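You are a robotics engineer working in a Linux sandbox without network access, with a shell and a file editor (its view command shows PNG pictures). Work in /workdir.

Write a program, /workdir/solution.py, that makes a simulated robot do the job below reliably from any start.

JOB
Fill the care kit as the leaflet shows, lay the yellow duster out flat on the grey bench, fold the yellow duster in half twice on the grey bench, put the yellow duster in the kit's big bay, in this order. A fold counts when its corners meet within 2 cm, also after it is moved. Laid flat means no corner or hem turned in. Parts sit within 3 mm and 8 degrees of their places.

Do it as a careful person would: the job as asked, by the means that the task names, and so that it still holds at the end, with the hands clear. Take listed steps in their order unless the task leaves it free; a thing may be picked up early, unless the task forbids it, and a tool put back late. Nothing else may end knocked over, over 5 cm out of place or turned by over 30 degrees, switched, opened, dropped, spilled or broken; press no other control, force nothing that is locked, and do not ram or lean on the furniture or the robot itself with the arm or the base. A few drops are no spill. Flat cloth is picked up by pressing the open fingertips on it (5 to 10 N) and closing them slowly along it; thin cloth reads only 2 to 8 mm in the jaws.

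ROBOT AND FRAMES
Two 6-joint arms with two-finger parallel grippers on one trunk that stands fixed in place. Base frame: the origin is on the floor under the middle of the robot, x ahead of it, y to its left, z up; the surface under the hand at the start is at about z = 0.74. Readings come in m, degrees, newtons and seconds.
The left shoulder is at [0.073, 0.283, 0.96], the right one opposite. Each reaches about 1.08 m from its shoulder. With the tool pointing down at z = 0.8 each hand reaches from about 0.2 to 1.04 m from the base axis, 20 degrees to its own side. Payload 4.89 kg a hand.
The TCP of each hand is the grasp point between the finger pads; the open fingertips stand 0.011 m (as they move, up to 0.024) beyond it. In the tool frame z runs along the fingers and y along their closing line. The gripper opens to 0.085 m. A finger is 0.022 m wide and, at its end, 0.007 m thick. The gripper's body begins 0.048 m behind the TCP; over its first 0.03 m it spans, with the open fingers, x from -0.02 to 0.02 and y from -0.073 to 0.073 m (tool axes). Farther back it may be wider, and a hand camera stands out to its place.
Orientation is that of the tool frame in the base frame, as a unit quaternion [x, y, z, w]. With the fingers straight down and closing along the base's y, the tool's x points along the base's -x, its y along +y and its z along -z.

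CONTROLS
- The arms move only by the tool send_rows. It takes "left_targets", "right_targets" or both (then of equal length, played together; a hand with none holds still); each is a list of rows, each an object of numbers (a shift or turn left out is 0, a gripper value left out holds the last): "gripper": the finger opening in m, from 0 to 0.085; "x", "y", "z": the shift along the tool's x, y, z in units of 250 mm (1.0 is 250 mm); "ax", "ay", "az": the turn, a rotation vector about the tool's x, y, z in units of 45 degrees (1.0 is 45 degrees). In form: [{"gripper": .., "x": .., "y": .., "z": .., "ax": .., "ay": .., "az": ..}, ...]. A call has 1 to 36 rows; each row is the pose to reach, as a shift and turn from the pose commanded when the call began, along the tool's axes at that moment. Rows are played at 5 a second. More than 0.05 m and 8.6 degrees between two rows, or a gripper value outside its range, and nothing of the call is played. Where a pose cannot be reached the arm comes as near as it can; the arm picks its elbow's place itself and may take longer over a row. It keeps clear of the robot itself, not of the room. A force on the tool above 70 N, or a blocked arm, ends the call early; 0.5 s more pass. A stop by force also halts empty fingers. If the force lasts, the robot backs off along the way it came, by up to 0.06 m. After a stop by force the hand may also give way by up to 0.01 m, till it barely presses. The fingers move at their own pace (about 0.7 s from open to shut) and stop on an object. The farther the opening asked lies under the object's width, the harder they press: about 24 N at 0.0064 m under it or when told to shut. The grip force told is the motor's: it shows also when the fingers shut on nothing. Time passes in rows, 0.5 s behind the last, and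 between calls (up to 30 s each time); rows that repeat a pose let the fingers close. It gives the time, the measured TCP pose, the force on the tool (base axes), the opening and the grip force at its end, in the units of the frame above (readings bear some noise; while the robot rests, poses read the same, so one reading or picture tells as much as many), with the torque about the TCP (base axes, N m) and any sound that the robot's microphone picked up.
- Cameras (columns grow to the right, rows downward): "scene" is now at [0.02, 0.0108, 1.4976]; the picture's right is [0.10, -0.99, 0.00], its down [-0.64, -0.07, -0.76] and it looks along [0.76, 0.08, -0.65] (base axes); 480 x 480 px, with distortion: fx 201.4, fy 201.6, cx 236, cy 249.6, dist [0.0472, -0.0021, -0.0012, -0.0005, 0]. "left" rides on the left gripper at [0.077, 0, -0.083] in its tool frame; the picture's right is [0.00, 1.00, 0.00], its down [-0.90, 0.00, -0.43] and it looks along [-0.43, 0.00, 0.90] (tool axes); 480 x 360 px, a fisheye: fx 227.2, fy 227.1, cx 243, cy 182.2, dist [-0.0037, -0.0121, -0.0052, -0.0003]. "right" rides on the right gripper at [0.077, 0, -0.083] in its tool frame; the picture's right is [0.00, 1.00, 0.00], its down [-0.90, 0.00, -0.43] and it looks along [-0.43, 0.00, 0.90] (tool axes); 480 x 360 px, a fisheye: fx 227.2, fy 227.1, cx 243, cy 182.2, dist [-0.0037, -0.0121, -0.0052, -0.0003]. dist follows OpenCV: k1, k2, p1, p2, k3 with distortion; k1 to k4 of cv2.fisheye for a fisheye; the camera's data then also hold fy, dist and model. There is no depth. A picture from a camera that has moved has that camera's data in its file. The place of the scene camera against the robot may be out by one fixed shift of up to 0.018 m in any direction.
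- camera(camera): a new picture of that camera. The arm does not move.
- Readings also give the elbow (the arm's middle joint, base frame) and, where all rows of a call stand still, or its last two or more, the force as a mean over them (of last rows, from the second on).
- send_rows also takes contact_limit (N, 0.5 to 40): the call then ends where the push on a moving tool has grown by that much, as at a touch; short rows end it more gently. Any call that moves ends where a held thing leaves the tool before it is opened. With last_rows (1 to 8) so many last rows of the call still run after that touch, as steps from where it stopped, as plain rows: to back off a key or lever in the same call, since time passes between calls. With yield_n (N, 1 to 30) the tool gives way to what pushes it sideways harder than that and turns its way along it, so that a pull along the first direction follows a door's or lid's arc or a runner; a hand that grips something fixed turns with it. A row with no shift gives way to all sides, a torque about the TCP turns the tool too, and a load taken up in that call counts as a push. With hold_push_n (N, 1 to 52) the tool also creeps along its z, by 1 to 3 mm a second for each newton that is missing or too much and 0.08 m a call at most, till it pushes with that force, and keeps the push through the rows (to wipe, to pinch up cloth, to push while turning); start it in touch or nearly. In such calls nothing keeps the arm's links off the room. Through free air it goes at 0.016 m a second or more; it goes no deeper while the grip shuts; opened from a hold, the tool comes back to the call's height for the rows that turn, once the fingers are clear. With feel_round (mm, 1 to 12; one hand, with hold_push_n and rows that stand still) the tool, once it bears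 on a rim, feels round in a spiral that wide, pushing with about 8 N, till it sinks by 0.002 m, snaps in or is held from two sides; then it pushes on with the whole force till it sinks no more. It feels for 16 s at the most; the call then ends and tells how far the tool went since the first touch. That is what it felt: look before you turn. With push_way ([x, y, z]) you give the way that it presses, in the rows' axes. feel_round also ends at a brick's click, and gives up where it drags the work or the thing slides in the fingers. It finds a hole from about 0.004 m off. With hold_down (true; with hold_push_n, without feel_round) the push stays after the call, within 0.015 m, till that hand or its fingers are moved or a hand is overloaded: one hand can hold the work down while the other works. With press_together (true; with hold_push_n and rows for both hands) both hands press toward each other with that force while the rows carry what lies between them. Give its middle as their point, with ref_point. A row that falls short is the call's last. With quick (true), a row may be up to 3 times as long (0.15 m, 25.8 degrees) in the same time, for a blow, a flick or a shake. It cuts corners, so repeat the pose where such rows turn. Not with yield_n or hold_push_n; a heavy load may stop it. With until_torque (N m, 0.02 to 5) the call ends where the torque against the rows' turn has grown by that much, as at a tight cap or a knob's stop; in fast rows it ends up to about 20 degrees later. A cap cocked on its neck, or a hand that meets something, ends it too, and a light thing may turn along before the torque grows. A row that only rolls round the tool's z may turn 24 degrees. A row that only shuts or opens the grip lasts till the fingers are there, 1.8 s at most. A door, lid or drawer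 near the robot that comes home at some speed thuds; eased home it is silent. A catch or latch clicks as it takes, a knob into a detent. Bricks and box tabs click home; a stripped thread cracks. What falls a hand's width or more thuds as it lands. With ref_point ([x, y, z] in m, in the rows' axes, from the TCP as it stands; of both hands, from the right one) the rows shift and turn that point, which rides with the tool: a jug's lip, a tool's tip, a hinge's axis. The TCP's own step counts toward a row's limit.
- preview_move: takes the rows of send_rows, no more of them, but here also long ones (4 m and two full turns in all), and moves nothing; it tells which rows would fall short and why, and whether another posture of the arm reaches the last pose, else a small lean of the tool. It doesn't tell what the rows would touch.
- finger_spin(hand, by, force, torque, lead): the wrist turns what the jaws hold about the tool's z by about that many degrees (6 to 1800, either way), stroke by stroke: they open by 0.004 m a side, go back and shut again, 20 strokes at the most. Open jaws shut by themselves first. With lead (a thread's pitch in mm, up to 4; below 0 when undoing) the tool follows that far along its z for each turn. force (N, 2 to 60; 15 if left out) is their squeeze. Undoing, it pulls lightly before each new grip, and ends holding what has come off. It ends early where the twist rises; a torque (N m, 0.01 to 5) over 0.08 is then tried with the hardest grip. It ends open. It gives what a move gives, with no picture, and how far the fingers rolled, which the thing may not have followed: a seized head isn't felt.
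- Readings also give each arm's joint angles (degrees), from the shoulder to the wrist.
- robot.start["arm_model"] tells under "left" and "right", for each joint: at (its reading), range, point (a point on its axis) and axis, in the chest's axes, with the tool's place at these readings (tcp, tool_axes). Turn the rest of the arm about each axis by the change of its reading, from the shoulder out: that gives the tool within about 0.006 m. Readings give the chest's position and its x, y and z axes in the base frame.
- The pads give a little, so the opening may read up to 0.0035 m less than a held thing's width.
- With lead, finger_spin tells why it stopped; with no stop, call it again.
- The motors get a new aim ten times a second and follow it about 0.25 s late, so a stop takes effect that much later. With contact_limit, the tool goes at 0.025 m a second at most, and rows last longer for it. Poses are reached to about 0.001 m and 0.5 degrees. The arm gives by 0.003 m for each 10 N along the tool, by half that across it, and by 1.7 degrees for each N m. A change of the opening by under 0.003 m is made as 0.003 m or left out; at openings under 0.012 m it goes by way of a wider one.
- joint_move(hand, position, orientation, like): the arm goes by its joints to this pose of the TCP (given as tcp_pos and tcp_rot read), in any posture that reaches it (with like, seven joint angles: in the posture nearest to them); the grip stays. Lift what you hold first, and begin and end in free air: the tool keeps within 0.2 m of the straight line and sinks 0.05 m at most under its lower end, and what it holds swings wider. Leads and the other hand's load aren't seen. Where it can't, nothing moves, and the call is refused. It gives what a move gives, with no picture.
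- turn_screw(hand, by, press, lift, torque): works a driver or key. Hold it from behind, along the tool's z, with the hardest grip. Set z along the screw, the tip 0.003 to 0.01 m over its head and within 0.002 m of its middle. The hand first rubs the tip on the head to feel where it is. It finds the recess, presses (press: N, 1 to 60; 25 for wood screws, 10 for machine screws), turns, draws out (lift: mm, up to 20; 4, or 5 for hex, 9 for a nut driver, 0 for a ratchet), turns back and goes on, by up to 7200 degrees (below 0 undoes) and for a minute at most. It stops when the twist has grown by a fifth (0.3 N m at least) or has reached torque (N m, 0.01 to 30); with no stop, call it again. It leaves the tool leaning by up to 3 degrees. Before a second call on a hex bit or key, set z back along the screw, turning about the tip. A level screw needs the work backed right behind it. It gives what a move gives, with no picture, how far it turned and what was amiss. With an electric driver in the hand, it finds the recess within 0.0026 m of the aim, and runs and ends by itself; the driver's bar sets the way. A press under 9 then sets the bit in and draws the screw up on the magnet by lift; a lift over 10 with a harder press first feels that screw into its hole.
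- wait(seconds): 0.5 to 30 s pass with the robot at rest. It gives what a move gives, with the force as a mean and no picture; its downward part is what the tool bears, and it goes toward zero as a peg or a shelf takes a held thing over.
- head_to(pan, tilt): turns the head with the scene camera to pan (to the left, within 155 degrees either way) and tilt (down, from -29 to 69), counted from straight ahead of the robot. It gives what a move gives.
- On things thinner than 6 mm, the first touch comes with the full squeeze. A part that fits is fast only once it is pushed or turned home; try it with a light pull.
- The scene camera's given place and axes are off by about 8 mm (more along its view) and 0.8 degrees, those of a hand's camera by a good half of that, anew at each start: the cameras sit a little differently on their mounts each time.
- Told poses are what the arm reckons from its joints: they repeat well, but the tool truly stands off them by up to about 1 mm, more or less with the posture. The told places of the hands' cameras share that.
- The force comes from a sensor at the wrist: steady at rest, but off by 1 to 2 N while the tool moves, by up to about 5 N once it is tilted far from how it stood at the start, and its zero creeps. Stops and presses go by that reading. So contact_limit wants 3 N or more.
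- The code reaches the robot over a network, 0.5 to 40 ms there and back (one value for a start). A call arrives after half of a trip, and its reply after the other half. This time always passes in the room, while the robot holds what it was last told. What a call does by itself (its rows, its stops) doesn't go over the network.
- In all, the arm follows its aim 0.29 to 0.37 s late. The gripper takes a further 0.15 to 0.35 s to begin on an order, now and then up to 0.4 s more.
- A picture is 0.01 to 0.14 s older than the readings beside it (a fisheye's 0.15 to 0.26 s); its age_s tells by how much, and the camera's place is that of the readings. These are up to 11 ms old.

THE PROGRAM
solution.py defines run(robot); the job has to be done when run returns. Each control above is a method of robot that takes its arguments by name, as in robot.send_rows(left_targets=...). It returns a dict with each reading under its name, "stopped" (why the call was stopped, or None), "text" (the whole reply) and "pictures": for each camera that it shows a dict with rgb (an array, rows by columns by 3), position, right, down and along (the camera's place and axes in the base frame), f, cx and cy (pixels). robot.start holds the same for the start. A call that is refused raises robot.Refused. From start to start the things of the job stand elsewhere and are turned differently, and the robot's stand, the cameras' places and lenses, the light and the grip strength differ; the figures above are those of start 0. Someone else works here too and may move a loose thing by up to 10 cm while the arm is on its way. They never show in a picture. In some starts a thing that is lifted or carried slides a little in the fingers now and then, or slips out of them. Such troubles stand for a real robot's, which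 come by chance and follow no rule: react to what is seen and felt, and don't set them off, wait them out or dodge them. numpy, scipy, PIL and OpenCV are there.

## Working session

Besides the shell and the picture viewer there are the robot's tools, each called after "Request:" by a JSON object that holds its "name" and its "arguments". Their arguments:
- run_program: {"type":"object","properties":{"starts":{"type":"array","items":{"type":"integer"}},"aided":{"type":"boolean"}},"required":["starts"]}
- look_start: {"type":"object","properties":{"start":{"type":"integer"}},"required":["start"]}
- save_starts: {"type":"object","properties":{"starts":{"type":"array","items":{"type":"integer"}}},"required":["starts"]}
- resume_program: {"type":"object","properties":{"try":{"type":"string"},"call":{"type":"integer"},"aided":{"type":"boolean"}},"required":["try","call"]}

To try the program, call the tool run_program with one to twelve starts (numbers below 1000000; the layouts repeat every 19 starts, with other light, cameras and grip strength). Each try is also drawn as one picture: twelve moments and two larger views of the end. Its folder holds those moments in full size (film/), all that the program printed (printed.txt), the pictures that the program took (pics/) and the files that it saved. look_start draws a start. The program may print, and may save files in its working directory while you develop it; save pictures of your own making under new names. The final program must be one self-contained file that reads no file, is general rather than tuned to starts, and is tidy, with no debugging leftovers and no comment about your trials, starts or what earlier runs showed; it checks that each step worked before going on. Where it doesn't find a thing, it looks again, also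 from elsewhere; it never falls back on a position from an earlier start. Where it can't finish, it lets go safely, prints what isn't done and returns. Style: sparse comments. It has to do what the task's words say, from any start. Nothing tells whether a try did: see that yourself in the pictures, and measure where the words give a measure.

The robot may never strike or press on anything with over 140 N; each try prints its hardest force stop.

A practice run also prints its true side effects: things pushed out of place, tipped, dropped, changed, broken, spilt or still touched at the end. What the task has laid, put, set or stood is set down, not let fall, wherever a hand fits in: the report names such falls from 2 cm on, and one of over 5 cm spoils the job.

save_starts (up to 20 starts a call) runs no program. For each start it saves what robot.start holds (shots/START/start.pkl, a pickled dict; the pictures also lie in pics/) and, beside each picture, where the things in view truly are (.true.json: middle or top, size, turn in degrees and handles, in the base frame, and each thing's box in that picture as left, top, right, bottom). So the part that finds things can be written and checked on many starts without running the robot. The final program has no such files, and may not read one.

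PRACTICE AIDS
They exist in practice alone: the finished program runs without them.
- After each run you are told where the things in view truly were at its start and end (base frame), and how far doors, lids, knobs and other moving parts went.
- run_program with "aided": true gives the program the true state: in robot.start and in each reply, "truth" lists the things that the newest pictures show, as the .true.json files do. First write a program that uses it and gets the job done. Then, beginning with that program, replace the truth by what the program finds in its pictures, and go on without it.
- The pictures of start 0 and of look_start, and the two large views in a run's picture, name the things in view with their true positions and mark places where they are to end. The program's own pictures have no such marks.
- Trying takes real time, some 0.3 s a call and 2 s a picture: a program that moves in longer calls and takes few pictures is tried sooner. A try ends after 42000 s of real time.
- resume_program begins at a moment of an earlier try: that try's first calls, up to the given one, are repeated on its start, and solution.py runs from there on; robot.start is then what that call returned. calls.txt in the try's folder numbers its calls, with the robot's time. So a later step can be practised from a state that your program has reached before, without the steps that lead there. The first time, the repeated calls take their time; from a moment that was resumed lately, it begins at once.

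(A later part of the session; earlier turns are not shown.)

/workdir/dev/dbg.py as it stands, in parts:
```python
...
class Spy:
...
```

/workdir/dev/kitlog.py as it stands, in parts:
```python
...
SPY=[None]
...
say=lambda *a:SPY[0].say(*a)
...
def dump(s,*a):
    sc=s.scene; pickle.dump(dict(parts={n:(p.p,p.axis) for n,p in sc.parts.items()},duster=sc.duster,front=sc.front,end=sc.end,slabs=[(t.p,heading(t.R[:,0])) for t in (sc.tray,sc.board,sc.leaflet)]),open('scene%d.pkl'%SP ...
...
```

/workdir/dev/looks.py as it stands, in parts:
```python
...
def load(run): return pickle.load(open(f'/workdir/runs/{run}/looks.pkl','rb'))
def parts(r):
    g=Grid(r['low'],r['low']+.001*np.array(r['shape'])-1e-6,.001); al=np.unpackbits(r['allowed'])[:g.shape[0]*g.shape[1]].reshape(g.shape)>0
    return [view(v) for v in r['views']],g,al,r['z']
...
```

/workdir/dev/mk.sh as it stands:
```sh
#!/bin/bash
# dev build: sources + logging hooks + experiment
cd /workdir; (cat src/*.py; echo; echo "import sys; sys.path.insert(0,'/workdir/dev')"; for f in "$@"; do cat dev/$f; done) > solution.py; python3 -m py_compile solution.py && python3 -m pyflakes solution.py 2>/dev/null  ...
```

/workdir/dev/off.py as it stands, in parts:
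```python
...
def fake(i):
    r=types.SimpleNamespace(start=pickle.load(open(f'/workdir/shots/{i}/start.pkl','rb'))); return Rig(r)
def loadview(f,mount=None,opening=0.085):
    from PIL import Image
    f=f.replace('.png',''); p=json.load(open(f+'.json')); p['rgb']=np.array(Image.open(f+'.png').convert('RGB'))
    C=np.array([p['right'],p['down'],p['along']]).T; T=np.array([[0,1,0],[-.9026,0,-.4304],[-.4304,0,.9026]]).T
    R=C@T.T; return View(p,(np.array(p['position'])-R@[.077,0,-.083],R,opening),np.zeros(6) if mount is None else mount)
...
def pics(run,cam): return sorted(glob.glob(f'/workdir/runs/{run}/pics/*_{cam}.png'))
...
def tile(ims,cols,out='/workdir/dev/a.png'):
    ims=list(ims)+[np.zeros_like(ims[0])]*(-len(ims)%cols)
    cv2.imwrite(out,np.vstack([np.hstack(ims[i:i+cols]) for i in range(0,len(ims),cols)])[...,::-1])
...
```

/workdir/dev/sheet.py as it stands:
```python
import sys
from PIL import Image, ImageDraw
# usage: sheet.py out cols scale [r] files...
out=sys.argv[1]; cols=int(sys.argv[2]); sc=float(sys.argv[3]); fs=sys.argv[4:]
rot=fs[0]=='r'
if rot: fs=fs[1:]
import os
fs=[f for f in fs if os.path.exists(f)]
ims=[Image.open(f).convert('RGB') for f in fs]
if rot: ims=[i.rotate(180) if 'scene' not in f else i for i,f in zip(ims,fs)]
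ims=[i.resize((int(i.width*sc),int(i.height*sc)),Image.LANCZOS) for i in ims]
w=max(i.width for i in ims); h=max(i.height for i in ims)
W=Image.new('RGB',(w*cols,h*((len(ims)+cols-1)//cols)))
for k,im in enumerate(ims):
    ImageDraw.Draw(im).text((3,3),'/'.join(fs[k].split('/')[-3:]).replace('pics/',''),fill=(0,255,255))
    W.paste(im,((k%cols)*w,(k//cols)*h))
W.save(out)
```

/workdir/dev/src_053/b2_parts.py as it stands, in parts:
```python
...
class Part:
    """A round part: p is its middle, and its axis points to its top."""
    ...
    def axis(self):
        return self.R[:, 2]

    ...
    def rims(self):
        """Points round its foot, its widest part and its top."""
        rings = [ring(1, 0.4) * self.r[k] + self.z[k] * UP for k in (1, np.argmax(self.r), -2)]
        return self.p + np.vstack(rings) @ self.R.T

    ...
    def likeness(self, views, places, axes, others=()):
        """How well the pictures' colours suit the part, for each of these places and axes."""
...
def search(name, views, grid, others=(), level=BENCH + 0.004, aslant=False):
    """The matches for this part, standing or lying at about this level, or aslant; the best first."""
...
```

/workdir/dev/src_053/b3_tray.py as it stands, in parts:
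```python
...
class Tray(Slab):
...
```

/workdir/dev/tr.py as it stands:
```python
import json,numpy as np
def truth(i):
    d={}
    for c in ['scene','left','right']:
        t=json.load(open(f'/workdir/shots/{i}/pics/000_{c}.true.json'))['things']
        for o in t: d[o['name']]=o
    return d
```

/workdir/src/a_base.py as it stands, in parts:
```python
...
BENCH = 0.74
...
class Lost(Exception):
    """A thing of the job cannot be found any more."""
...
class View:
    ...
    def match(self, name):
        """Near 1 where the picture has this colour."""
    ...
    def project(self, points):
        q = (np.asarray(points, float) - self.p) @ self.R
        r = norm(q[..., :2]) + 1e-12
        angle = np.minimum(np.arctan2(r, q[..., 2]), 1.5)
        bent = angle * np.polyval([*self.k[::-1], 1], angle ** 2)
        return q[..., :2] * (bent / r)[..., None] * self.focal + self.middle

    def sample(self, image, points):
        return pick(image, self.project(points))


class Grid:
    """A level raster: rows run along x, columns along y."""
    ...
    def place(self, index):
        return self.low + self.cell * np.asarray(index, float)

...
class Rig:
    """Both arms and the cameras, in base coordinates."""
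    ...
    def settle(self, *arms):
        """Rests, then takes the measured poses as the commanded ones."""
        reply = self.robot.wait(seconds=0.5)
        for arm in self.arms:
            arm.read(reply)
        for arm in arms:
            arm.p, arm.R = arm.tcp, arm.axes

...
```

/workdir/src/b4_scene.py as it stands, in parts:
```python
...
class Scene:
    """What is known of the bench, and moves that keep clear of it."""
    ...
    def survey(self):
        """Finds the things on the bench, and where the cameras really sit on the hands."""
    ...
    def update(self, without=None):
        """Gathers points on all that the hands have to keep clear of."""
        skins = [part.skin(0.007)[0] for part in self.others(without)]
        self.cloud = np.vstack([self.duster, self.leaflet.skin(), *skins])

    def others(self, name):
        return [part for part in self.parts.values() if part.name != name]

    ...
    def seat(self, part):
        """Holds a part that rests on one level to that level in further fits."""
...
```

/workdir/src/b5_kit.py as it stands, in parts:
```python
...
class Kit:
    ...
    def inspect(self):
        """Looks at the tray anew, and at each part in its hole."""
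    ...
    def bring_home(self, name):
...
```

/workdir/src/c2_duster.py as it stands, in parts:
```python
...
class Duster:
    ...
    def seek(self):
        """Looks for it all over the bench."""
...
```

```bash
cd /workdir && P=runs/085_start1021/pics; python3 dev/sheet.py dev/a.png 4 0.8 r $P/{186_left,188_right,192_right,209_left,212_left,224_left,226_left,228_left,230_left,232_left,235_left,237_left}.png; cat src/b2_parts.py | sed -n 1,200p
```

```text
# ---------------------------------------------------------------- the parts

def stick(colour):
    return [(0, 7, colour), (0.9, 7.8, colour), (64, 7.8, colour), (70, 4.9, colour)]


def tin(colour):
    return [(0, 23.6, "white"), (0.4, 24, "olive"), (24, 24.3, colour), (24.1, 25, colour), (34.5, 25.2, colour), (36, 24.4, colour)]


# Rings from foot to top: height and radius in mm, and the colour from there upward.
SHAPES = {
    "cream stick": stick("cream"), "orange stick": stick("orange"),
    "brown stick": stick("brown"), "black stick": stick("black"),
    "brush": [(0, 11.3, "tan"), (33, 11.5, "tan"), (40.5, 12.8, "steel"), (53, 12.6, "bristle"),
              (74, 14.4, "bristle"), (80, 12.8, "bristle")],
    "green tin": tin("green"), "red tin": tin("red"),
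    "bottle": [(0, 16.6, "amber"), (20.5, 17.1, "cream"), (51.5, 17.1, "amber"), (55.5, 16.8, "amber"),
               (67, 9, "amber"), (69.5, 9, "white"), (69.6, 10.6, "white"), (84, 10.5, "white")],
}
SURE = 0.45


def frame(axis):
    """Axes whose z is this one."""
    x = unit(np.cross([0, 1, 0] if abs(axis[1]) < 0.8 else [1, 0, 0], axis))
    return np.column_stack([x, np.cross(axis, x), axis])


class Part:
    """A round part: p is its middle, and its axis points to its top."""

    def __init__(self, name, p, axis=UP):
        self.name, self.p, self.R = name, np.array(p, float), frame(unit(axis))
        z, r, colours = zip(*SHAPES[name])
        self.height, self.radius = z[-1] / 1000, max(r) / 1000
        self.z = np.array([0, *z, z[-1]]) / 1000 - self.height / 2
        self.r = np.array([0, *r, 0]) / 1000
        self.colours = [colours[0], *colours]
        self.lengths = np.hypot(np.diff(self.z), np.diff(self.r))
        self.normals = np.column_stack([np.diff(self.z), -np.diff(self.r)]) / self.lengths[:, None]
        tilt = 0.05 if self.radius > 0.02 else 0.003
        self.allow(0.02, 0.001, tilt)

    def allow(self, aside, up, tilt):
        """Sets how far a fit may move the part."""
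        self.slack = np.diag(np.array([aside, aside, up, tilt, tilt, tilt]) ** -2)

    @property
    def axis(self):
        return self.R[:, 2]

    def prior(self):
        return self.p, self.R, self.slack

    def facing(self, eye):
        """Axes turned toward the eye, and the eye's distance from the axis and height along it."""
        height = (eye - self.p) @ self.axis
        out = eye - self.p - height * self.axis
        x = unit(out + 1e-9 * self.R[:, 0])
        return np.column_stack([x, np.cross(self.axis, x), self.axis]), norm(out), height

    def edges(self, eye):
        """Points and tangents of the outline and the colour borders, as seen from the eye."""
        R, distance, height = self.facing(eye)
        points, tangents = [], []

        def shows(k, cos):
            return self.normals[k, 0] * (distance * cos - self.r[k]) + self.normals[k, 1] * (height - self.z[k])

        for k in range(1, len(self.lengths)):
            circle = ring(self.r[k])
            below, above = shows(k - 1, circle[:, 0]), shows(k, circle[:, 0])
            border = self.colours[k - 1] != self.colours[k]
            circle = circle[(below * above < 0) | (border & (np.maximum(below, above) > 0))]
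            points.append(circle * self.r[k] + self.z[k] * UP)
            tangents.append(np.cross(UP, circle))
            if shows(k, 1) * shows(k, -1) < 0:
                cos = shows(k, 0) / (shows(k, 0) - shows(k, 1))
                count = int(self.lengths[k] * np.sqrt(1 - (height / np.hypot(distance, height)) ** 2) / 0.002)
                for side in (-1, 1):
                    way = np.array([cos, side * np.sqrt(1 - cos ** 2), 0])
                    a, b = (way * self.r[j] + self.z[j] * UP for j in (k, k + 1))
                    points.append(a + np.outer((np.arange(count) + 0.5) / max(count, 1), b - a))
                    tangents.append(np.tile(unit(b - a), (count, 1)))
        return self.p + np.vstack(points) @ R.T, np.vstack(tangents) @ R.T

    def moved(self, shift, spin=np.eye(3)):
        return Part(self.name, self.p + shift, spin @ self.axis)

    def distance(self, points):
        q = (points - self.p) @ self.R
        return norm(np.maximum(np.stack([norm(q[..., :2]) - self.radius, abs(q[..., 2]) - self.height / 2], -1), 0))

    def rims(self):
        """Points round its foot, its widest part and its top."""
        rings = [ring(1, 0.4) * self.r[k] + self.z[k] * UP for k in (1, np.argmax(self.r), -2)]
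        return self.p + np.vstack(rings) @ self.R.T

    def hides(self, points, eye):
        """Which points the part covers."""
        way = unit(eye - points)
        nearest = ((self.p - points) * way).sum(1)
        near = (norm(points + nearest[:, None] * way - self.p) < 0.047) & (nearest > -0.047)
        t = np.maximum(nearest[near, None] + np.linspace(-0.045, 0.045, 19), 0)
        q = (points[near, None] + t[..., None] * way[near, None] - self.p) @ self.R
        inside = norm(q[..., :2]) < np.interp(q[..., 2], self.z[1:-1], self.r[1:-1]) - 0.0007
        near[near] = (inside & (abs(q[..., 2]) < self.height / 2 - 0.0007)).any(1)
        return near

    def skin(self, spacing=0.005):
        """Points over the surface, their normals and their colours."""
        points, normals, colours = [], [], []
        for k, length in enumerate(self.lengths):
            count = round(length / spacing)
            for s in (np.arange(count) + 0.5) / max(count, 1):
                r, z = (v[k] + s * (v[k + 1] - v[k]) for v in (self.r, self.z))
                circle = ring(r, spacing)
                points.append(circle * r + z * UP)
                normals.append(circle * self.normals[k, 0] + UP * self.normals[k, 1])
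                colours += [self.colours[k]] * len(circle)
        return self.p + np.vstack(points) @ self.R.T, np.vstack(normals) @ self.R.T, np.array(colours)

    def likeness(self, views, places, axes, others=()):
        """How well the pictures' colours suit the part, for each of these places and axes."""
        points, normals, colours = self.skin(0.007)
        frames = np.array([frame(axis) @ self.R.T for axis in axes]).transpose(0, 2, 1)
        points, normals = np.array(places)[:, None] + (points - self.p) @ frames, normals @ frames
        hits, areas = ({colour: 0 for colour in set(colours)} for _ in range(2))
        for view in views:
            uv = view.project(points)
            area = np.maximum((unit(view.p - points) * normals).sum(-1) - 0.2, 0) * pick(view.clear, uv)
            for other in (self, *others) if len(places) == 1 else ():
                area[0] *= ~other.hides(points[0] + 0.001 * normals[0], view.p)
            for colour in hits:
                own = colours == colour
                hits[colour] += (pick(view.match(colour), uv[:, own]) * area[:, own]).sum(1)
                areas[colour] += area[:, own].sum(1)
        shares = {colour: np.sqrt(areas[colour]) * (0.3 if colour in ("steel", "olive") else 1) for colour in hits}
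        return sum(shares[c] * hits[c] / (areas[c] + 0.3) for c in hits) / (sum(shares.values()) + 0.2)

    def settle(self, views, others=(), reaches=(0.004, 0.003, 0.002, 0.001)):
        """Fits the part to the views; gives a mark from 0 to 1 for the match."""
        fit([self], views, others, reaches)
        self.like = self.likeness(views, [self.p], [self.axis], others)[0]
        self.mark = self.sharp ** 2 * min(1, self.like / 0.5) ** 0.6
        return self.mark

    def shows(self, views, others):
        """Fits the part to the views; tells whether it is there."""
        self.settle(views, others, (0.003, 0.002, 0.001))
        return self.sharp > 0.52 and self.like > (0.15 if self.radius > 0.02 else 0.02)


def search(name, views, grid, others=(), level=BENCH + 0.004, aslant=False):
    """The matches for this part, standing or lying at about this level, or aslant; the best first."""
    model = Part(name, [0, 0, 0])
    height, radius = model.height, model.radius
    telling = [np.max([view.match(c) for c in set(model.colours) - {"steel", "white"}], 0) for view in views]

    def spots(*heights):
        total = count = 0
        for (view, image), z in itertools.product(zip(views, telling), heights):
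            uv = view.project(grid.points(level + z))
            clear = pick(view.clear, uv) * (norm(grid.points(level) - view.p) < 0.6)
            inner, outer = (cv2.GaussianBlur(pick(image, uv), (0, 0), s * radius / grid.cell) for s in (0.45, 1.5))
            total, count = total + (inner - outer) * clear, count + clear
        return grid.peaks(total / (count + 0.7 * len(heights)), 4, 0.03)

    def tilted(places, z, tilts):
        axes = [turn(toward(way), tilt) @ UP for way in range(0, 360, 15) for tilt in tilts]
        return [(at(xy, z) + shift * height * axis, axis) for xy in places for axis in axes
                for shift in (-0.3, -0.15, 0, 0.15, 0.3)]

    if aslant:
        groups = [tilted(spots(z), level + z, (20, 45, 70, 90, 110, 135)) for z in (0.02, 0.04)]
    else:
        groups = [tilted(spots(radius), level + radius, (90,)),
                  [(at(xy + shift, level + height / 2), sign * UP) for xy in spots(*np.array([0.3, 0.6, 0.9]) * height)
                   for shift in 0.003 * np.array([(0, 0), (1, 0), (0, 1), (-1, 0), (0, -1)])
                   for sign in ((1, -1) if radius > 0.02 else (1,))]]
    found = []
    for poses in filter(None, groups):
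        marks, tried = model.likeness(views, *zip(*poses)), []
        for k in np.argsort(-marks):
            p, axis = poses[k]
            if marks[k] < max(0.2, 0.6 * marks.max()) or len(tried) == 4:
                break
            if all(norm(p - q) > 0.018 or axis @ a < 0.5 for q, a in tried):
                tried.append(poses[k])
                found.append(Part(name, p, axis))
                if aslant:
                    found[-1].allow(0.02, 0.02, 0.3)
                found[-1].settle(views, others, np.geomspace(0.006, 0.001, 8 if aslant else 5))
    found = [part for part in found if all(norm(part.p - other.p) > 0.014 for other in others)]
    return sorted(found, key=lambda part: -part.mark)
```

View /workdir/dev/a.png

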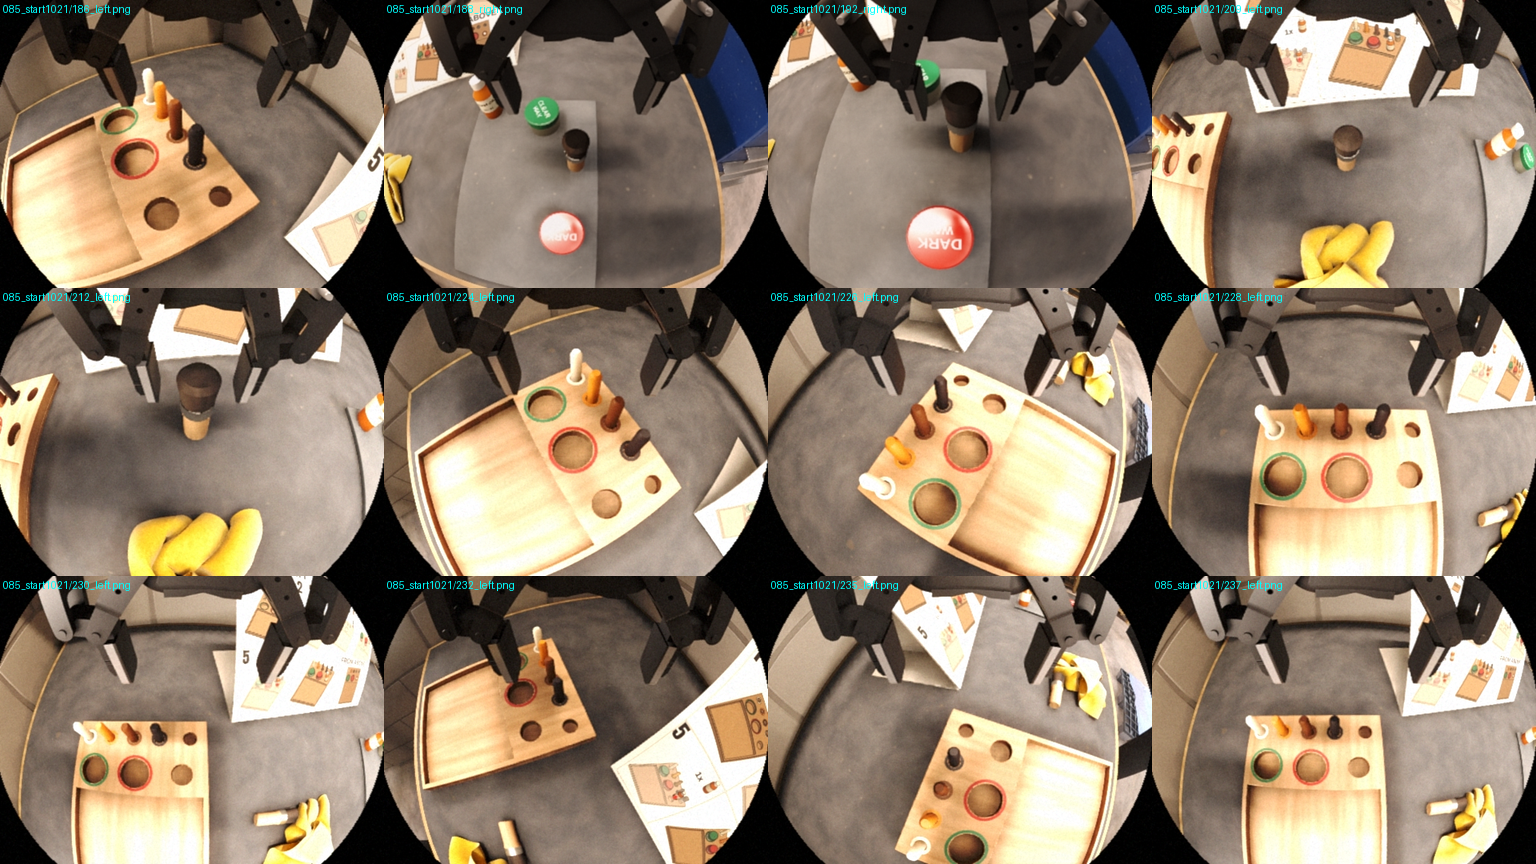

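```bash
cd /workdir && awk '$2>478' runs/085_start1021/calls.txt | awk '{printf "%s:%d%s ",$1,$2,substr($4,1,1)}'; P=runs/085_start1021/pics; python3 dev/sheet.py dev/a.png 6 0.55 r $P/{246,250,261,272,283,289,300,315,326,332,343,349,354,364,371,377,383,390,396,398,400,402,406,416}_left.png
```

```text
243:483s 244:483c 245:490s 246:490c 247:495s 248:495c 249:498s 250:498c 251:501s 252:501c 253:504s 254:504c 255:509s 256:509c 257:515s 258:515c 259:519s 260:519c 261:522s 262:522c 263:527s 264:527c 265:532s 266:533c 267:536s 268:536c 269:541s 270:541c 271:546s 272:546c 273:550s 274:550c 275:555s 276:555c 277:560s 278:560c 279:563s 280:563c 281:568s 282:568c 283:576s 284:576c 285:580s 286:580c 287:583s 288:583c 289:586s 290:586c 291:589s 292:589c 293:594s 294:594c 295:600s 296:600c 297:603s 298:603c 299:608s 300:608c 301:616s 302:616c 303:621s 304:621c 305:624s 306:624c 307:629s 308:629c 309:635s 310:635c 311:638s 312:638c 313:643s 314:643c 315:650s 316:650c 317:655s 318:655c 319:658s 320:658c 321:660s 322:660c 323:664s 324:664c 325:669s 326:669c 327:675s 328:675c 329:679s 330:679c 331:682s 332:682c 333:687s 334:687c 335:695s 336:695c 337:697s 338:697c 339:701s 340:701c 341:704s 342:704c 343:707s 344:707c 345:710s 346:710c 347:716s 348:716c 349:721s 350:721c 351:724s 352:724c 353:729s 354:729c 355:737s 356:737c 357:739s 358:741s 359:741c 360:743s 361:744s 362:749s 363:754s 364:755w 365:755s 366:757s 367:759s 368:761s 369:761c 370:763w 371:764s 372:767s 
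```

View /workdir/dev/a.png

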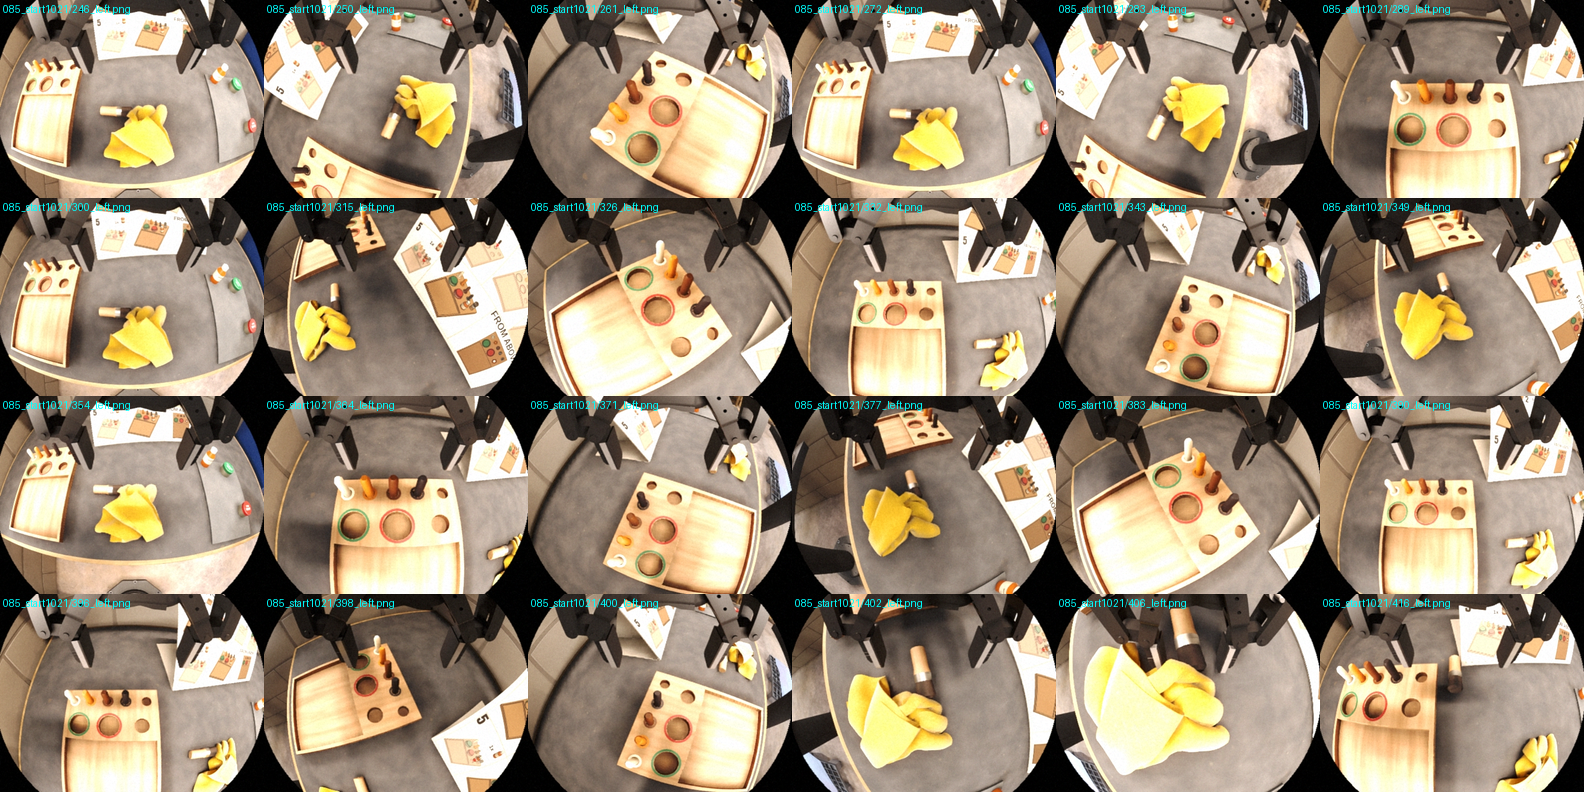

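```bash
cd /workdir && cat > dev/exp33.py <<'E'
@quiet
def run(robot):
    spy=SPY[0]=Spy(robot); rig=Rig(spy); scene=Scene(rig); last=rig.left.tcp.copy(); say('last',last)
    scene.survey(); kit=Kit(scene); scene.parts.pop('brush',None); kit.inspect()
    pickle.dump(dict(mounts=[a.mount for a in rig.arms]),open('mounts.pkl','wb')); dump(kit)
    kit.seek('brush',last)
    n=[0]; adv=kit.advance
    def advance(part):
        n[0]+=1
        if n[0]>4: raise Lost('enough')
        adv(part)
    kit.advance=advance
    try: kit.bring_home('brush')
    except Lost: pass
E
bash dev/mk.sh kitlog.py exp33.py; sed -n 183,190p runs/085_start1021/calls.txt; cat src/b1_fit.py | head -80
```

```text
183 351.6 s wait
184 352.8 s send_rows
185 353.9 s wait
186 354.7 s send_rows
187 356.4 s send_rows
188 358.9 s send_rows
189 361.4 s send_rows
190 361.4 s camera


# ---------------------------------------------------------------- fitting models to pictures

def edge_offsets(view, points, tangents, reach):
    """For points on edges: the pixels to the edge in the picture, their change per metre, and the edge's strength."""
    uv = view.project(points)
    change = (view.project(points[:, None] + 1e-4 * np.eye(3)) - uv[:, None]) / 1e-4
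    along = unit(np.einsum("nk,nkj->nj", tangents, change))
    across = along[:, ::-1] * [1, -1]
    slope = np.einsum("nkj,nj->nk", change, across)
    steps = np.arange(-14, 14.1, 0.5)
    line = uv[:, None] + steps[:, None] * across[:, None]
    profile = np.sqrt(sum(pick(view.colour, line + s * along[:, None]) for s in (-1, 0, 1)) / 3)
    jump = profile[:, 4:] - profile[:, :-4]
    strength = np.hypot(0.6 * jump.mean(-1), norm(jump - jump.mean(-1, keepdims=True)))
    before, here, after = strength[:, :-2], strength[:, 1:-1], strength[:, 2:]
    steps = steps[3:-3]
    window = 0.8 + reach * norm(slope)
    peaks = ((here >= before) & (here > after)) * np.sqrt(here) * np.exp(-0.5 * (steps / window[:, None]) ** 2)
    best = np.arange(len(uv)), peaks.argmax(1)
    offset = steps[best[1]] + 0.25 * (before - after)[best] / np.minimum((before - 2 * here + after)[best], -1e-6)
    seen = pick(view.clear, uv) * pick(view.clear, uv + offset[:, None] * across) > 0.99
    return offset, slope, here[best] * seen * (peaks[best] > 0), seen


def fit(things, views, others=(), reaches=(0.005, 0.004, 0.003, 0.002, 0.001, 0.001), mount=None):
    """Moves the things (and the camera's mount, if given) until their edges lie on those in the views."""
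    size = 6 * len(things) + 6
    priors = [thing.prior() for thing in things]
    for reach in reaches:
        rows, offsets, weights, owners = [], [], [], []
        for view, (k, thing) in itertools.product(views, enumerate(things)):
            points, tangents = thing.edges(view.p)
            for other in (*things, *others):
                shown = ~other.hides(points, view.p)
                points, tangents = points[shown], tangents[shown]
            offset, slope, strength, seen = edge_offsets(view, points, tangents, reach)
            row = np.zeros((len(points), size))
            row[:, 6 * k:6 * k + 6] = np.hstack([slope, np.cross(points - thing.p, slope)])
            if mount is not None:
                row[:, -6:] = -np.hstack([slope @ view.R, np.cross(points - view.p, slope) @ view.R])
            rows.append(row[seen])
            offsets.append(offset[seen])
            weights.append(np.clip(strength[seen] / 0.06 - 0.25, 0, 1))
            owners.append(np.full(seen.sum(), k))
        rows, offsets, weights, owners = map(np.concatenate, (rows, offsets, weights, owners))
        stiffness, pull = np.zeros((size, size)), np.zeros(size)
        for k, (thing, (p, R, matrix)) in enumerate(zip(things, priors)):
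            stiffness[6 * k:6 * k + 6, 6 * k:6 * k + 6] = matrix
            pull[6 * k:6 * k + 6] = matrix @ np.hstack([p - thing.p, rotvec(R @ thing.R.T)])
        stiffness[-6:, -6:] = np.diag(np.array([0.002, 0.002, 0.003, 0.005, 0.005, 0.005]) ** -2)
        pull[-6:] = 0 if mount is None else -stiffness[-6:, -6:] @ mount
        step = np.zeros(size)
        for scale in np.geomspace(1200 * reach, 0.4 + 250 * reach, 5):
            weighted = rows.T * weights / (1 + ((offsets - rows @ step) / scale) ** 2) ** 2
            step = np.linalg.solve(weighted @ rows + stiffness, weighted @ offsets + pull)
        for k, thing in enumerate(things):
            thing.p = thing.p + step[6 * k:6 * k + 3]
            thing.R = Rotation.from_rotvec(step[6 * k + 3:6 * k + 6]).as_matrix() @ thing.R
            thing.seen = int((owners == k).sum())
            thing.sharp = (weights * (abs(offsets - rows @ step) < 1.1))[owners == k].sum() / (thing.seen + 5)
        if mount is not None:
            mount += step[-6:]
            for view in views:
                view.remount(mount)


def ring(radius, spacing=0.003):
    angles = np.linspace(0, 2 * np.pi, max(8, int(2 * np.pi * radius / spacing)), endpoint=False)
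    return np.stack([np.cos(angles), np.sin(angles), 0 * angles], -1)


def rectangle(low, high, spacing=0.008):
    """Points and tangents along a level rectangle's sides."""
    corners = np.array([at(low, 0), [high[0], low[1], 0], at(high, 0), [low[0], high[1], 0]])
    sides = [(np.linspace(a, b, int(norm(b - a) / spacing))[1:-1], unit(b - a))
             for a, b in zip(corners, np.roll(corners, -1, 0))]
    return np.vstack([p for p, _ in sides]), np.vstack([np.tile(t, (len(p), 1)) for p, t in sides])
```

Request:
{"name": "resume_program", "arguments": {"try": "085_start1021", "call": 188, "aided": true}}

```text
start 1021: the program ran to its end; ended at 581 s after 103 calls; force stops 0; side effects: none; picture: runs/086_start1021/film.png
truly, at the start (base frame, m): green wax tin middle [0.723, -0.33, 0.766], turned -153.0 degrees; red wax tin middle [0.561, -0.362, 0.766], turned 90.0 degrees; oil bottle middle [0.75, -0.236, 0.79], turned -74.0 degrees; cream filler stick middle [0.515, -0.362, 0.783], turned -92.0 degrees; orange filler stick middle [0.537, -0.309, 0.783], turned -92.0 degrees; brown filler stick middle [0.624, -0.241, 0.783], turned -92.0 degrees; black filler stick middle [0.612, -0.303, 0.783], turned -92.0 degrees; round wax brush middle [0.655, -0.379, 0.788], turned 129.0 degrees; yellow duster middle [0.576, 0.027, 0.759], its own corners [[0.637, 0.057, 0.741], [0.66, -0.037, 0.741], [0.581, 0.069, 0.79], [0.558, 0.101, 0.741]], 20% lying open; grey bench top [0.795, 0.01, 0.74], turned -90.0 degrees; kit's big bay top [0.594, 0.335, 0.746], turned -90.0 degrees; polish parts board middle [0.622, -0.303, 0.744], turned -92.0 degrees; care kit tray middle [0.655, 0.335, 0.751], turned -90.0 degrees
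truly, at the end (base frame, m): green wax tin middle [0.723, -0.33, 0.766], turned -153.0 degrees; red wax tin middle [0.561, -0.362, 0.766], turned 90.0 degrees; oil bottle middle [0.75, -0.236, 0.79], turned -74.0 degrees; cream filler stick middle [0.787, 0.432, 0.781], turned -92.0 degrees; orange filler stick middle [0.787, 0.386, 0.781], turned 29.0 degrees; brown filler stick middle [0.787, 0.342, 0.781], turned -59.0 degrees; black filler stick middle [0.787, 0.296, 0.781], turned -32.0 degrees; round wax brush middle [0.641, 0.095, 0.753], turned 179.0 degrees; yellow duster middle [0.576, 0.026, 0.759], its own corners [[0.627, 0.039, 0.741], [0.66, -0.037, 0.741], [0.581, 0.069, 0.79], [0.558, 0.101, 0.741]], 20% lying open; grey bench top [0.795, 0.01, 0.74], turned -90.0 degrees; kit's big bay top [0.593, 0.335, 0.746], turned -90.0 degrees; care kit tray middle [0.654, 0.335, 0.751], turned -90.0 degrees; polish parts board middle [0.622, -0.303, 0.744], turned -92.0 degrees; care kit leaflet middle [0.947, -0.031, 0.873], turned -83.0 degrees
```

```bash
cd /workdir && cut -c1-220 runs/086_start1021/log.txt
```

```text
[0 359s 0r] last [0.7878 0.2428 0.9811]
[21 399s 44r] front 0.455 tray [0.6545 0.3368 0.762 ] 0.92 board 0.85 leaflet [ 0.9509 -0.0318  0.74  ] 7 0.92 [0.947, -0.031, 0.873] [6.1, -2.0, 0.1, -0.8, -0.1, -2.3] [2.1, 1.7, -20.6, 1.3, 12.5, -3.1]
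     green tin 0.83 err [0.4, -0.1, -0.0] tilt 0/0
     bottle 0.7 err [0.3, 0.7, 0.2] tilt 0/0
     red tin 0.64 err [-0.3, -1.2, -0.1] tilt 0/0
[27 414s 58r]   tray went 0.1 0.93
[27 414s 59r] INSPECT False [(0.83, 745.0, 0), (0.7, 494.8, 0), (0.64, 719.5, 0), (0.29, 1.4, 1), (0.71, 0.6, 1), (0.77, 1.0, 0), (0.81, 1.0, 1)]
[27 414s 59r] SEEK brush [0.7878 0.2428 0.9811]
[33 425s 70r]   tray went 0.0 0.99
[33 425s 70r] INSPECT False [(0.83, 745.0, 0), (0.7, 494.8, 0), (0.64, 719.5, 0), (0.33, 1.8, 2), (0.7, 0.8, 0), (0.8, 0.9, 1), (0.72, 1.4, 1)]
[45 450s 97r]   found [0.6365 0.0566 0.7429] 0.50 err [-4.5, -38.4, -10.1] tilt 41/88
[45 450s 97r] TAKE brush left [0.6365 0.0566 0.7429] yaw 63 lean 41 open 0.053 worth 0.013
brush: it does not show where it was
[47 458s 104r] SEEK brush [0.6365 0.0566 0.7429]
[59 484s 132r]   found [0.7446 0.2723 0.7377] 0.54 err [103.6, 177.3, -15.3] tilt 135/88
[59 484s 132r] ANYHOW False
brush: no hand can take it
[59 484s 132r] SEEK brush [0.7446 0.2723 0.7377]
[65 498s 145r]   tray went 0.0 0.98
[65 498s 145r] INSPECT False [(0.83, 745.0, 0), (0.7, 494.7, 0), (0.64, 719.5, 0), (0.43, 1.5, 2), (0.8, 0.6, 1), (0.72, 0.9, 0), (0.73, 1.1, 1)]
[77 522s 172r]   found [0.6371 0.0658 0.7544] 0.46 err [-3.9, -29.2, 1.4] tilt 40/88
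[77 522s 172r] TAKE brush left [0.6371 0.0658 0.7544] yaw 51 lean 40 open 0.053 worth 0.025
brush: it does not show where it was
[79 530s 178r] SEEK brush [0.6371 0.0658 0.7544]
[91 555s 206r]   found [0.7461 0.2738 0.7364] 0.56 err [105.1, 178.8, -16.6] tilt 134/88
[91 555s 206r] ANYHOW False
brush: no hand can take it
[91 555s 206r] SEEK brush [0.7461 0.2738 0.7364]
[97 570s 221r]   tray went 0.1 0.99
[97 570s 221r] INSPECT False [(0.83, 744.9, 0), (0.7, 494.7, 0), (0.64, 719.4, 0), (0.43, 1.5, 2), (0.76, 0.6, 1), (0.76, 1.2, 0), (0.75, 1.3, 1)]
[103 582s 234r]   found [0.6468 0.0472 0.7466] 0.50 err [5.8, -47.8, -6.4] tilt 41/88
```

```bash
cd /workdir && ls runs/086_start1021/pics/*.png | xargs -n1 basename | tr '\n' ' '; ls runs/086_start1021; cat > dev/ph1.py <<'E'
from off import *
run='086_start1021'; M=pickle.load(open(f'/workdir/runs/{run}/mounts.pkl','rb'))['mounts']
S=pickle.load(open(glob.glob(f'/workdir/runs/{run}/scene27.pkl')[0],'rb'))
rig=fake(0); sc=Scene(rig); sc.front,sc.end,sc.duster=S['front'],S['end'],S['duster']
sc.tray,sc.board,sc.leaflet=(c(*a) for c,a in zip((Tray,Board,Leaflet),S['slabs'])); sc.parts={n:Part(n,*a) for n,a in S['parts'].items()}; sc.update()
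P=pics(run,'left'); V=[loadview(p,M[0]) for p in P]
for i,(p,v) in enumerate(zip(P,V)): print(i,p[-12:],v.hand[0].round(3),end=' | ')
print()
import time
for a in map(int,sys.argv[1:]):
    views=V[a:a+3]; place=views[0].hand[0]+[.02,0,0]
    grid=Grid([max(place[0]-.25,sc.front-.03),place[1]-.25],place+.25,.003)
    for level,aslant in (BENCH+.004,False),(Tray.top,False),(BENCH+.004,True):
        for part in search('brush',views,grid,sc.others('brush'),level,aslant)[:3]:
            m=part.mark; sc.seat(part); part.settle(views,[sc.tray,*sc.others('brush')],(.002,.001)); r=part.rims()
            print(a,round(level,3),aslant,part.p.round(3),part.axis.round(2),'%.2f %.2f sharp %.2f like %.2f'%(m,part.mark,part.sharp,part.like),'sunk %.1f'%(1000*(sc.level(r)-r[:,2]).max()))
E
cd dev; python3 ph1.py
```

```text
225_left.png 226_right.png 228_left.png 230_left.png 232_left.png 235_left.png 239_right.png 241_right.png 243_right.png 245_right.png 248_left.png 250_left.png 252_left.png 254_left.png 256_left.png 258_left.png 261_left.png 263_left.png 265_left.png 267_left.png 269_left.png 271_left.png 274_left.png 276_left.png 278_left.png 280_left.png 282_left.png 284_left.png 287_left.png 289_left.png 291_left.png 293_left.png 295_left.png 297_left.png 299_left.png 302_left.png 304_left.png 306_left.png 308_left.png 310_left.png 313_left.png 315_left.png 317_left.png 319_left.png 321_left.png 323_left.png 326_left.png 328_left.png 330_left.png 332_left.png 334_left.png calls.txt
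film
film.png
log.txt
mounts.pkl
pics
printed.txt
scene27.pkl
scene59.pkl
scene91.pkl
solution.py
truthlog.pkl
0 225_left.png [0.56 0.3  1.07] | 1 228_left.png [0.656 0.332 1.012] | 2 230_left.png [0.716 0.331 0.88 ] | 3 232_left.png [0.717 0.331 0.88 ] | 4 235_left.png [0.746 0.331 0.881] | 5 248_left.png [0.735 0.337 0.891] | 6 250_left.png [0.734 0.337 0.891] | 7 252_left.png [0.765 0.337 0.89 ] | 8 254_left.png [0.735 0.338 0.89 ] | 9 256_left.png [0.735 0.338 0.89 ] | 10 258_left.png [0.765 0.337 0.89 ] | 11 261_left.png [0.767 0.243 0.97 ] | 12 263_left.png [0.788 0.213 0.941] | 13 265_left.png [0.788 0.273 0.94 ] | 14 267_left.png [0.754 0.279 0.97 ] | 15 269_left.png [0.775 0.249 0.94 ] | 16 271_left.png [0.775 0.309 0.941] | 17 274_left.png [0.656 0.126 0.827] | 18 276_left.png [0.617 0.057 0.97 ] | 19 278_left.png [0.637 0.027 0.94 ] | 20 280_left.png [0.636 0.087 0.94 ] | 21 282_left.png [0.565 0.029 0.971] | 22 284_left.png [ 0.585 -0.001  0.941] | 23 287_left.png [0.585 0.059 0.94 ] | 24 289_left.png [0.735 0.337 0.891] | 25 291_left.png [0.735 0.337 0.89 ] | 26 293_left.png [0.764 0.337 0.891] | 27 295_left.png [0.725 0.272 0.97 ] | 28 297_left.png [0.744 0.243 0.941] | 29 299_left.png [0.745 0.303 0.941] | 30 302_left.png [0.755 0.279 0.971] | 31 304_left.png [0.775 0.25  0.94 ] | 32 306_left.png [0.775 0.309 0.94 ] | 33 308_left.png [0.655 0.134 0.839] | 34 310_left.png [0.617 0.067 0.97 ] | 35 313_left.png [0.637 0.036 0.94 ] | 36 315_left.png [0.636 0.096 0.941] | 37 317_left.png [0.565 0.029 0.97 ] | 38 319_left.png [ 0.585 -0.     0.941] | 39 321_left.png [0.585 0.059 0.94 ] | 40 323_left.png [0.736 0.337 0.89 ] | 41 326_left.png [0.734 0.337 0.891] | 42 328_left.png [0.764 0.337 0.89 ] | 43 330_left.png [0.725 0.274 0.971] | 44 332_left.png [0.747 0.244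 0.941] | 45 334_left.png [0.746 0.304 0.94 ] | 
```

```bash
cd /workdir/dev; python3 ph1.py 11 14 18 21 34 | tail -n +2
```

```text
11 0.744 False [0.762 0.426 0.759] [-0.  1. -0.] 0.08 0.06 sharp 0.26 like 0.43 sunk 14.3
11 0.744 False [0.761 0.438 0.758] [-0.26  0.97 -0.  ] 0.07 0.07 sharp 0.26 like 0.49 sunk 14.8
11 0.744 False [0.737 0.454 0.758] [-0.87  0.5  -0.  ] 0.06 0.02 sharp 0.14 like 0.48 sunk 14.6
11 0.762 False [0.762 0.426 0.776] [-0.  1.  0.] 0.06 0.06 sharp 0.25 like 0.45 sunk -2.9
11 0.762 False [0.759 0.434 0.776] [-0.26  0.97 -0.  ] 0.04 0.04 sharp 0.22 like 0.47 sunk -3.3
11 0.762 False [ 0.876 -0.026  0.776] [ 0.26 -0.97 -0.  ] 0.04 0.04 sharp 0.20 like 0.59 sunk -21.7
11 0.744 True [0.635 0.051 0.737] [0.23 0.75 0.62] 0.21 0.21 sharp 0.53 like 0.30 sunk 37.1
11 0.744 True [0.769 0.454 0.749] [ 0.29  0.72 -0.63] 0.21 0.17 sharp 0.41 like 0.59 sunk 25.9
11 0.744 True [ 0.867 -0.001  0.774] [ 0.17 -0.89 -0.42] 0.15 0.16 sharp 0.40 like 0.59 sunk -5.9
14 0.744 False [0.808 0.346 0.759] [-0.  1. -0.] 0.20 0.30 sharp 0.57 like 0.45 sunk 17.5
14 0.744 False [0.797 0.369 0.785] [-0.  0.  1.] 0.08 0.08 sharp 0.36 like 0.20 sunk 17.3
14 0.744 False [0.786 0.369 0.758] [0.97 0.26 0.  ] 0.05 0.05 sharp 0.23 like 0.42 sunk 18.1
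14 0.762 False [0.508 0.372 0.776] [-0.87  0.5   0.  ] 0.06 0.07 sharp 0.30 like 0.35 sunk -19.0
14 0.762 False [0.796 0.37  0.802] [-0. -0.  1.] 0.06 0.06 sharp 0.32 like 0.20 sunk 0.0
14 0.762 False [0.497 0.359 0.777] [-0.97 -0.26 -0.  ] 0.06 0.06 sharp 0.26 like 0.42 sunk -19.5
14 0.744 True [0.637 0.057 0.744] [0.17 0.63 0.76] 0.44 0.48 sharp 0.70 like 0.59 sunk 33.8
14 0.744 True [0.645 0.043 0.745] [-0.06  0.71  0.7 ] 0.42 0.44 sharp 0.66 like 0.59 sunk 31.2
14 0.744 True [1.022 0.064 0.79 ] [ 0.74 -0.3  -0.61] 0.32 0.27 sharp 0.52 like 0.73 sunk -15.9
18 0.744 False [ 0.887 -0.006  0.755] [-0.26 -0.97  0.  ] 0.08 0.07 sharp 0.27 like 0.42 sunk -0.4
18 0.744 False [ 0.875 -0.043  0.755] [-0.26 -0.97 -0.  ] 0.06 0.05 sharp 0.26 like 0.35 sunk -0.1
18 0.744 False [0.511 0.232 0.783] [0. 0. 1.] 0.05 0.08 sharp 0.33 like 0.28 sunk 18.6
18 0.762 False [ 0.865 -0.001  0.776] [-0.26 -0.97  0.  ] 0.12 0.13 sharp 0.39 like 0.42 sunk -21.7
18 0.762 False [ 0.887 -0.044  0.802] [-0. -0.  1.] 0.07 0.08 sharp 0.32 like 0.35 sunk -21.8
18 0.762 False [ 0.869 -0.     0.777] [0. 1. 0.] 0.06 0.06 sharp 0.24 like 0.48 sunk -22.8
18 0.744 True [ 0.866 -0.028  0.769] [ 0.7  -0.15 -0.7 ] 0.17 0.16 sharp 0.40 like 0.77 sunk 7.6
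18 0.744 True [ 0.866 -0.028  0.769] [ 0.7  -0.15 -0.7 ] 0.16 0.17 sharp 0.41 like 0.77 sunk 7.7
18 0.744 True [ 0.866 -0.028  0.769] [ 0.7  -0.15 -0.7 ] 0.16 0.17 sharp 0.41 like 0.77 sunk 7.9
21 0.744 False [0.706 0.206 0.756] [ 1. -0. -0.] 0.10 0.10 sharp 0.39 like 0.24 sunk 10.9
21 0.744 False [0.731 0.206 0.756] [ 1. -0. -0.] 0.09 0.08 sharp 0.35 like 0.24 sunk 10.7
21 0.744 False [0.766 0.206 0.756] [ 1. -0. -0.] 0.09 0.08 sharp 0.34 like 0.24 sunk 10.5
21 0.762 False [0.501 0.262 0.776] [0. 1. 0.] 0.12 0.11 sharp 0.39 like 0.32 sunk -2.8
21 0.762 False [0.441 0.279 0.802] [ 0. -0.  1.] 0.08 0.08 sharp 0.31 like 0.43 sunk -22.0
21 0.762 False [0.51  0.219 0.777] [ 0.26 -0.97 -0.  ] 0.05 0.05 sharp 0.26 like 0.30 sunk -4.6
21 0.744 True [0.746 0.272 0.738] [ 0.5   0.52 -0.69] 0.17 0.54 sharp 0.73 like 0.57 sunk 60.9
21 0.744 True [0.504 0.247 0.768] [-0.14  0.79 -0.6 ] 0.13 0.09 sharp 0.31 like 0.50 sunk 27.2
21 0.744 True [0.505 0.248 0.768] [-0.09  0.79 -0.6 ] 0.12 0.09 sharp 0.30 like 0.52 sunk 27.4
34 0.744 False [0.514 0.233 0.784] [-0. -0.  1.] 0.06 0.06 sharp 0.31 like 0.27 sunk 17.8
34 0.744 False [ 0.883 -0.013  0.754] [-0.5  -0.87  0.  ] 0.04 0.03 sharp 0.17 like 0.44 sunk 0.0
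34 0.744 False [ 0.906 -0.045  0.754] [ 0.71 -0.71  0.  ] 0.03 0.03 sharp 0.18 like 0.45 sunk -0.1
34 0.762 False [ 0.889 -0.045  0.802] [-0. -0.  1.] 0.08 0.08 sharp 0.31 like 0.36 sunk -22.1
34 0.762 False [0.868 0.    0.777] [0. 1. 0.] 0.06 0.06 sharp 0.24 like 0.48 sunk -22.7
34 0.762 False [0.897 0.006 0.776] [-0.71  0.71  0.  ] 0.04 0.04 sharp 0.22 like 0.42 sunk -22.4
34 0.744 True [ 0.867 -0.136  0.78 ] [ 0.65 -0.27 -0.71] 0.34 0.32 sharp 0.56 like 0.74 sunk -3.0
34 0.744 True [ 0.866 -0.028  0.769] [ 0.7  -0.17 -0.7 ] 0.17 0.16 sharp 0.39 like 0.76 sunk 7.4
34 0.744 True [ 0.866 -0.028  0.77 ] [ 0.7  -0.16 -0.7 ] 0.17 0.15 sharp 0.39 like 0.76 sunk 7.3
```

```bash
cd /workdir/dev; sed -n '1,6p' ph1.py > ph2.py; cat >> ph2.py <<'E'
views=V[18:21]; ims=[]
for ax in (-1,1):
    part=Part('brush',[.641,.095,.753],[0,ax,0]); print(ax,part.likeness(views,[part.p],[part.axis],[]),part.settle(views,[]),part.sharp,part.like,part.p,part.axis)
for v in views:
    u=v.project([.641,.095,.753]).astype(int); c=lambda im:cv2.resize(im[u[1]-50:u[1]+50,u[0]-50:u[0]+50],None,fx=3,fy=3)
    ims+=[c(v.rgb),c(np.uint8(255*np.dstack([v.match('tan'),v.match('steel'),v.match('bristle')])))]
    for y in .125,.11,.075,.065: print(v.sample(v.tint,np.array([[.641,y,.762]])).round(2),v.sample(v.rgb,np.array([[.641,y,.762]])),end=' ')
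    print()
tile(ims,6)
E
python3 ph2.py
```

```text
-1 [0.3682] 0.40306757838046875 0.6811166 0.3955441369814974 [0.6424 0.0952 0.7535] [-0.0026 -1.     -0.0006]
1 [0.0812] 0.09324924629324606 0.5370244 0.076160920534382 [0.6428 0.0947 0.7526] [-0.0009  1.     -0.0003]
[[ 0.56 -0.11  0.05]] [[255 255 217]] [[ 0.56 -0.11  0.06]] [[255 255 215]] [[-0.54  0.2   0.11]] [[95 66 51]] [[-0.67  0.17  0.13]] [[80 57 43]] 
[[ 0.54 -0.05  0.15]] [[254 236 179]] [[ 0.56 -0.06  0.13]] [[255 240 186]] [[-0.44  0.15  0.12]] [[96 72 55]] [[-0.2   0.13  0.33]] [[137 105  62]] 
[[ 0.61 -0.12  0.07]] [[254 254 210]] [[ 0.6  -0.12  0.09]] [[255 254 204]] [[-0.25  0.15  0.14]] [[123  91  68]] [[-0.34  0.15  0.15]] [[112  81  60]] 
```

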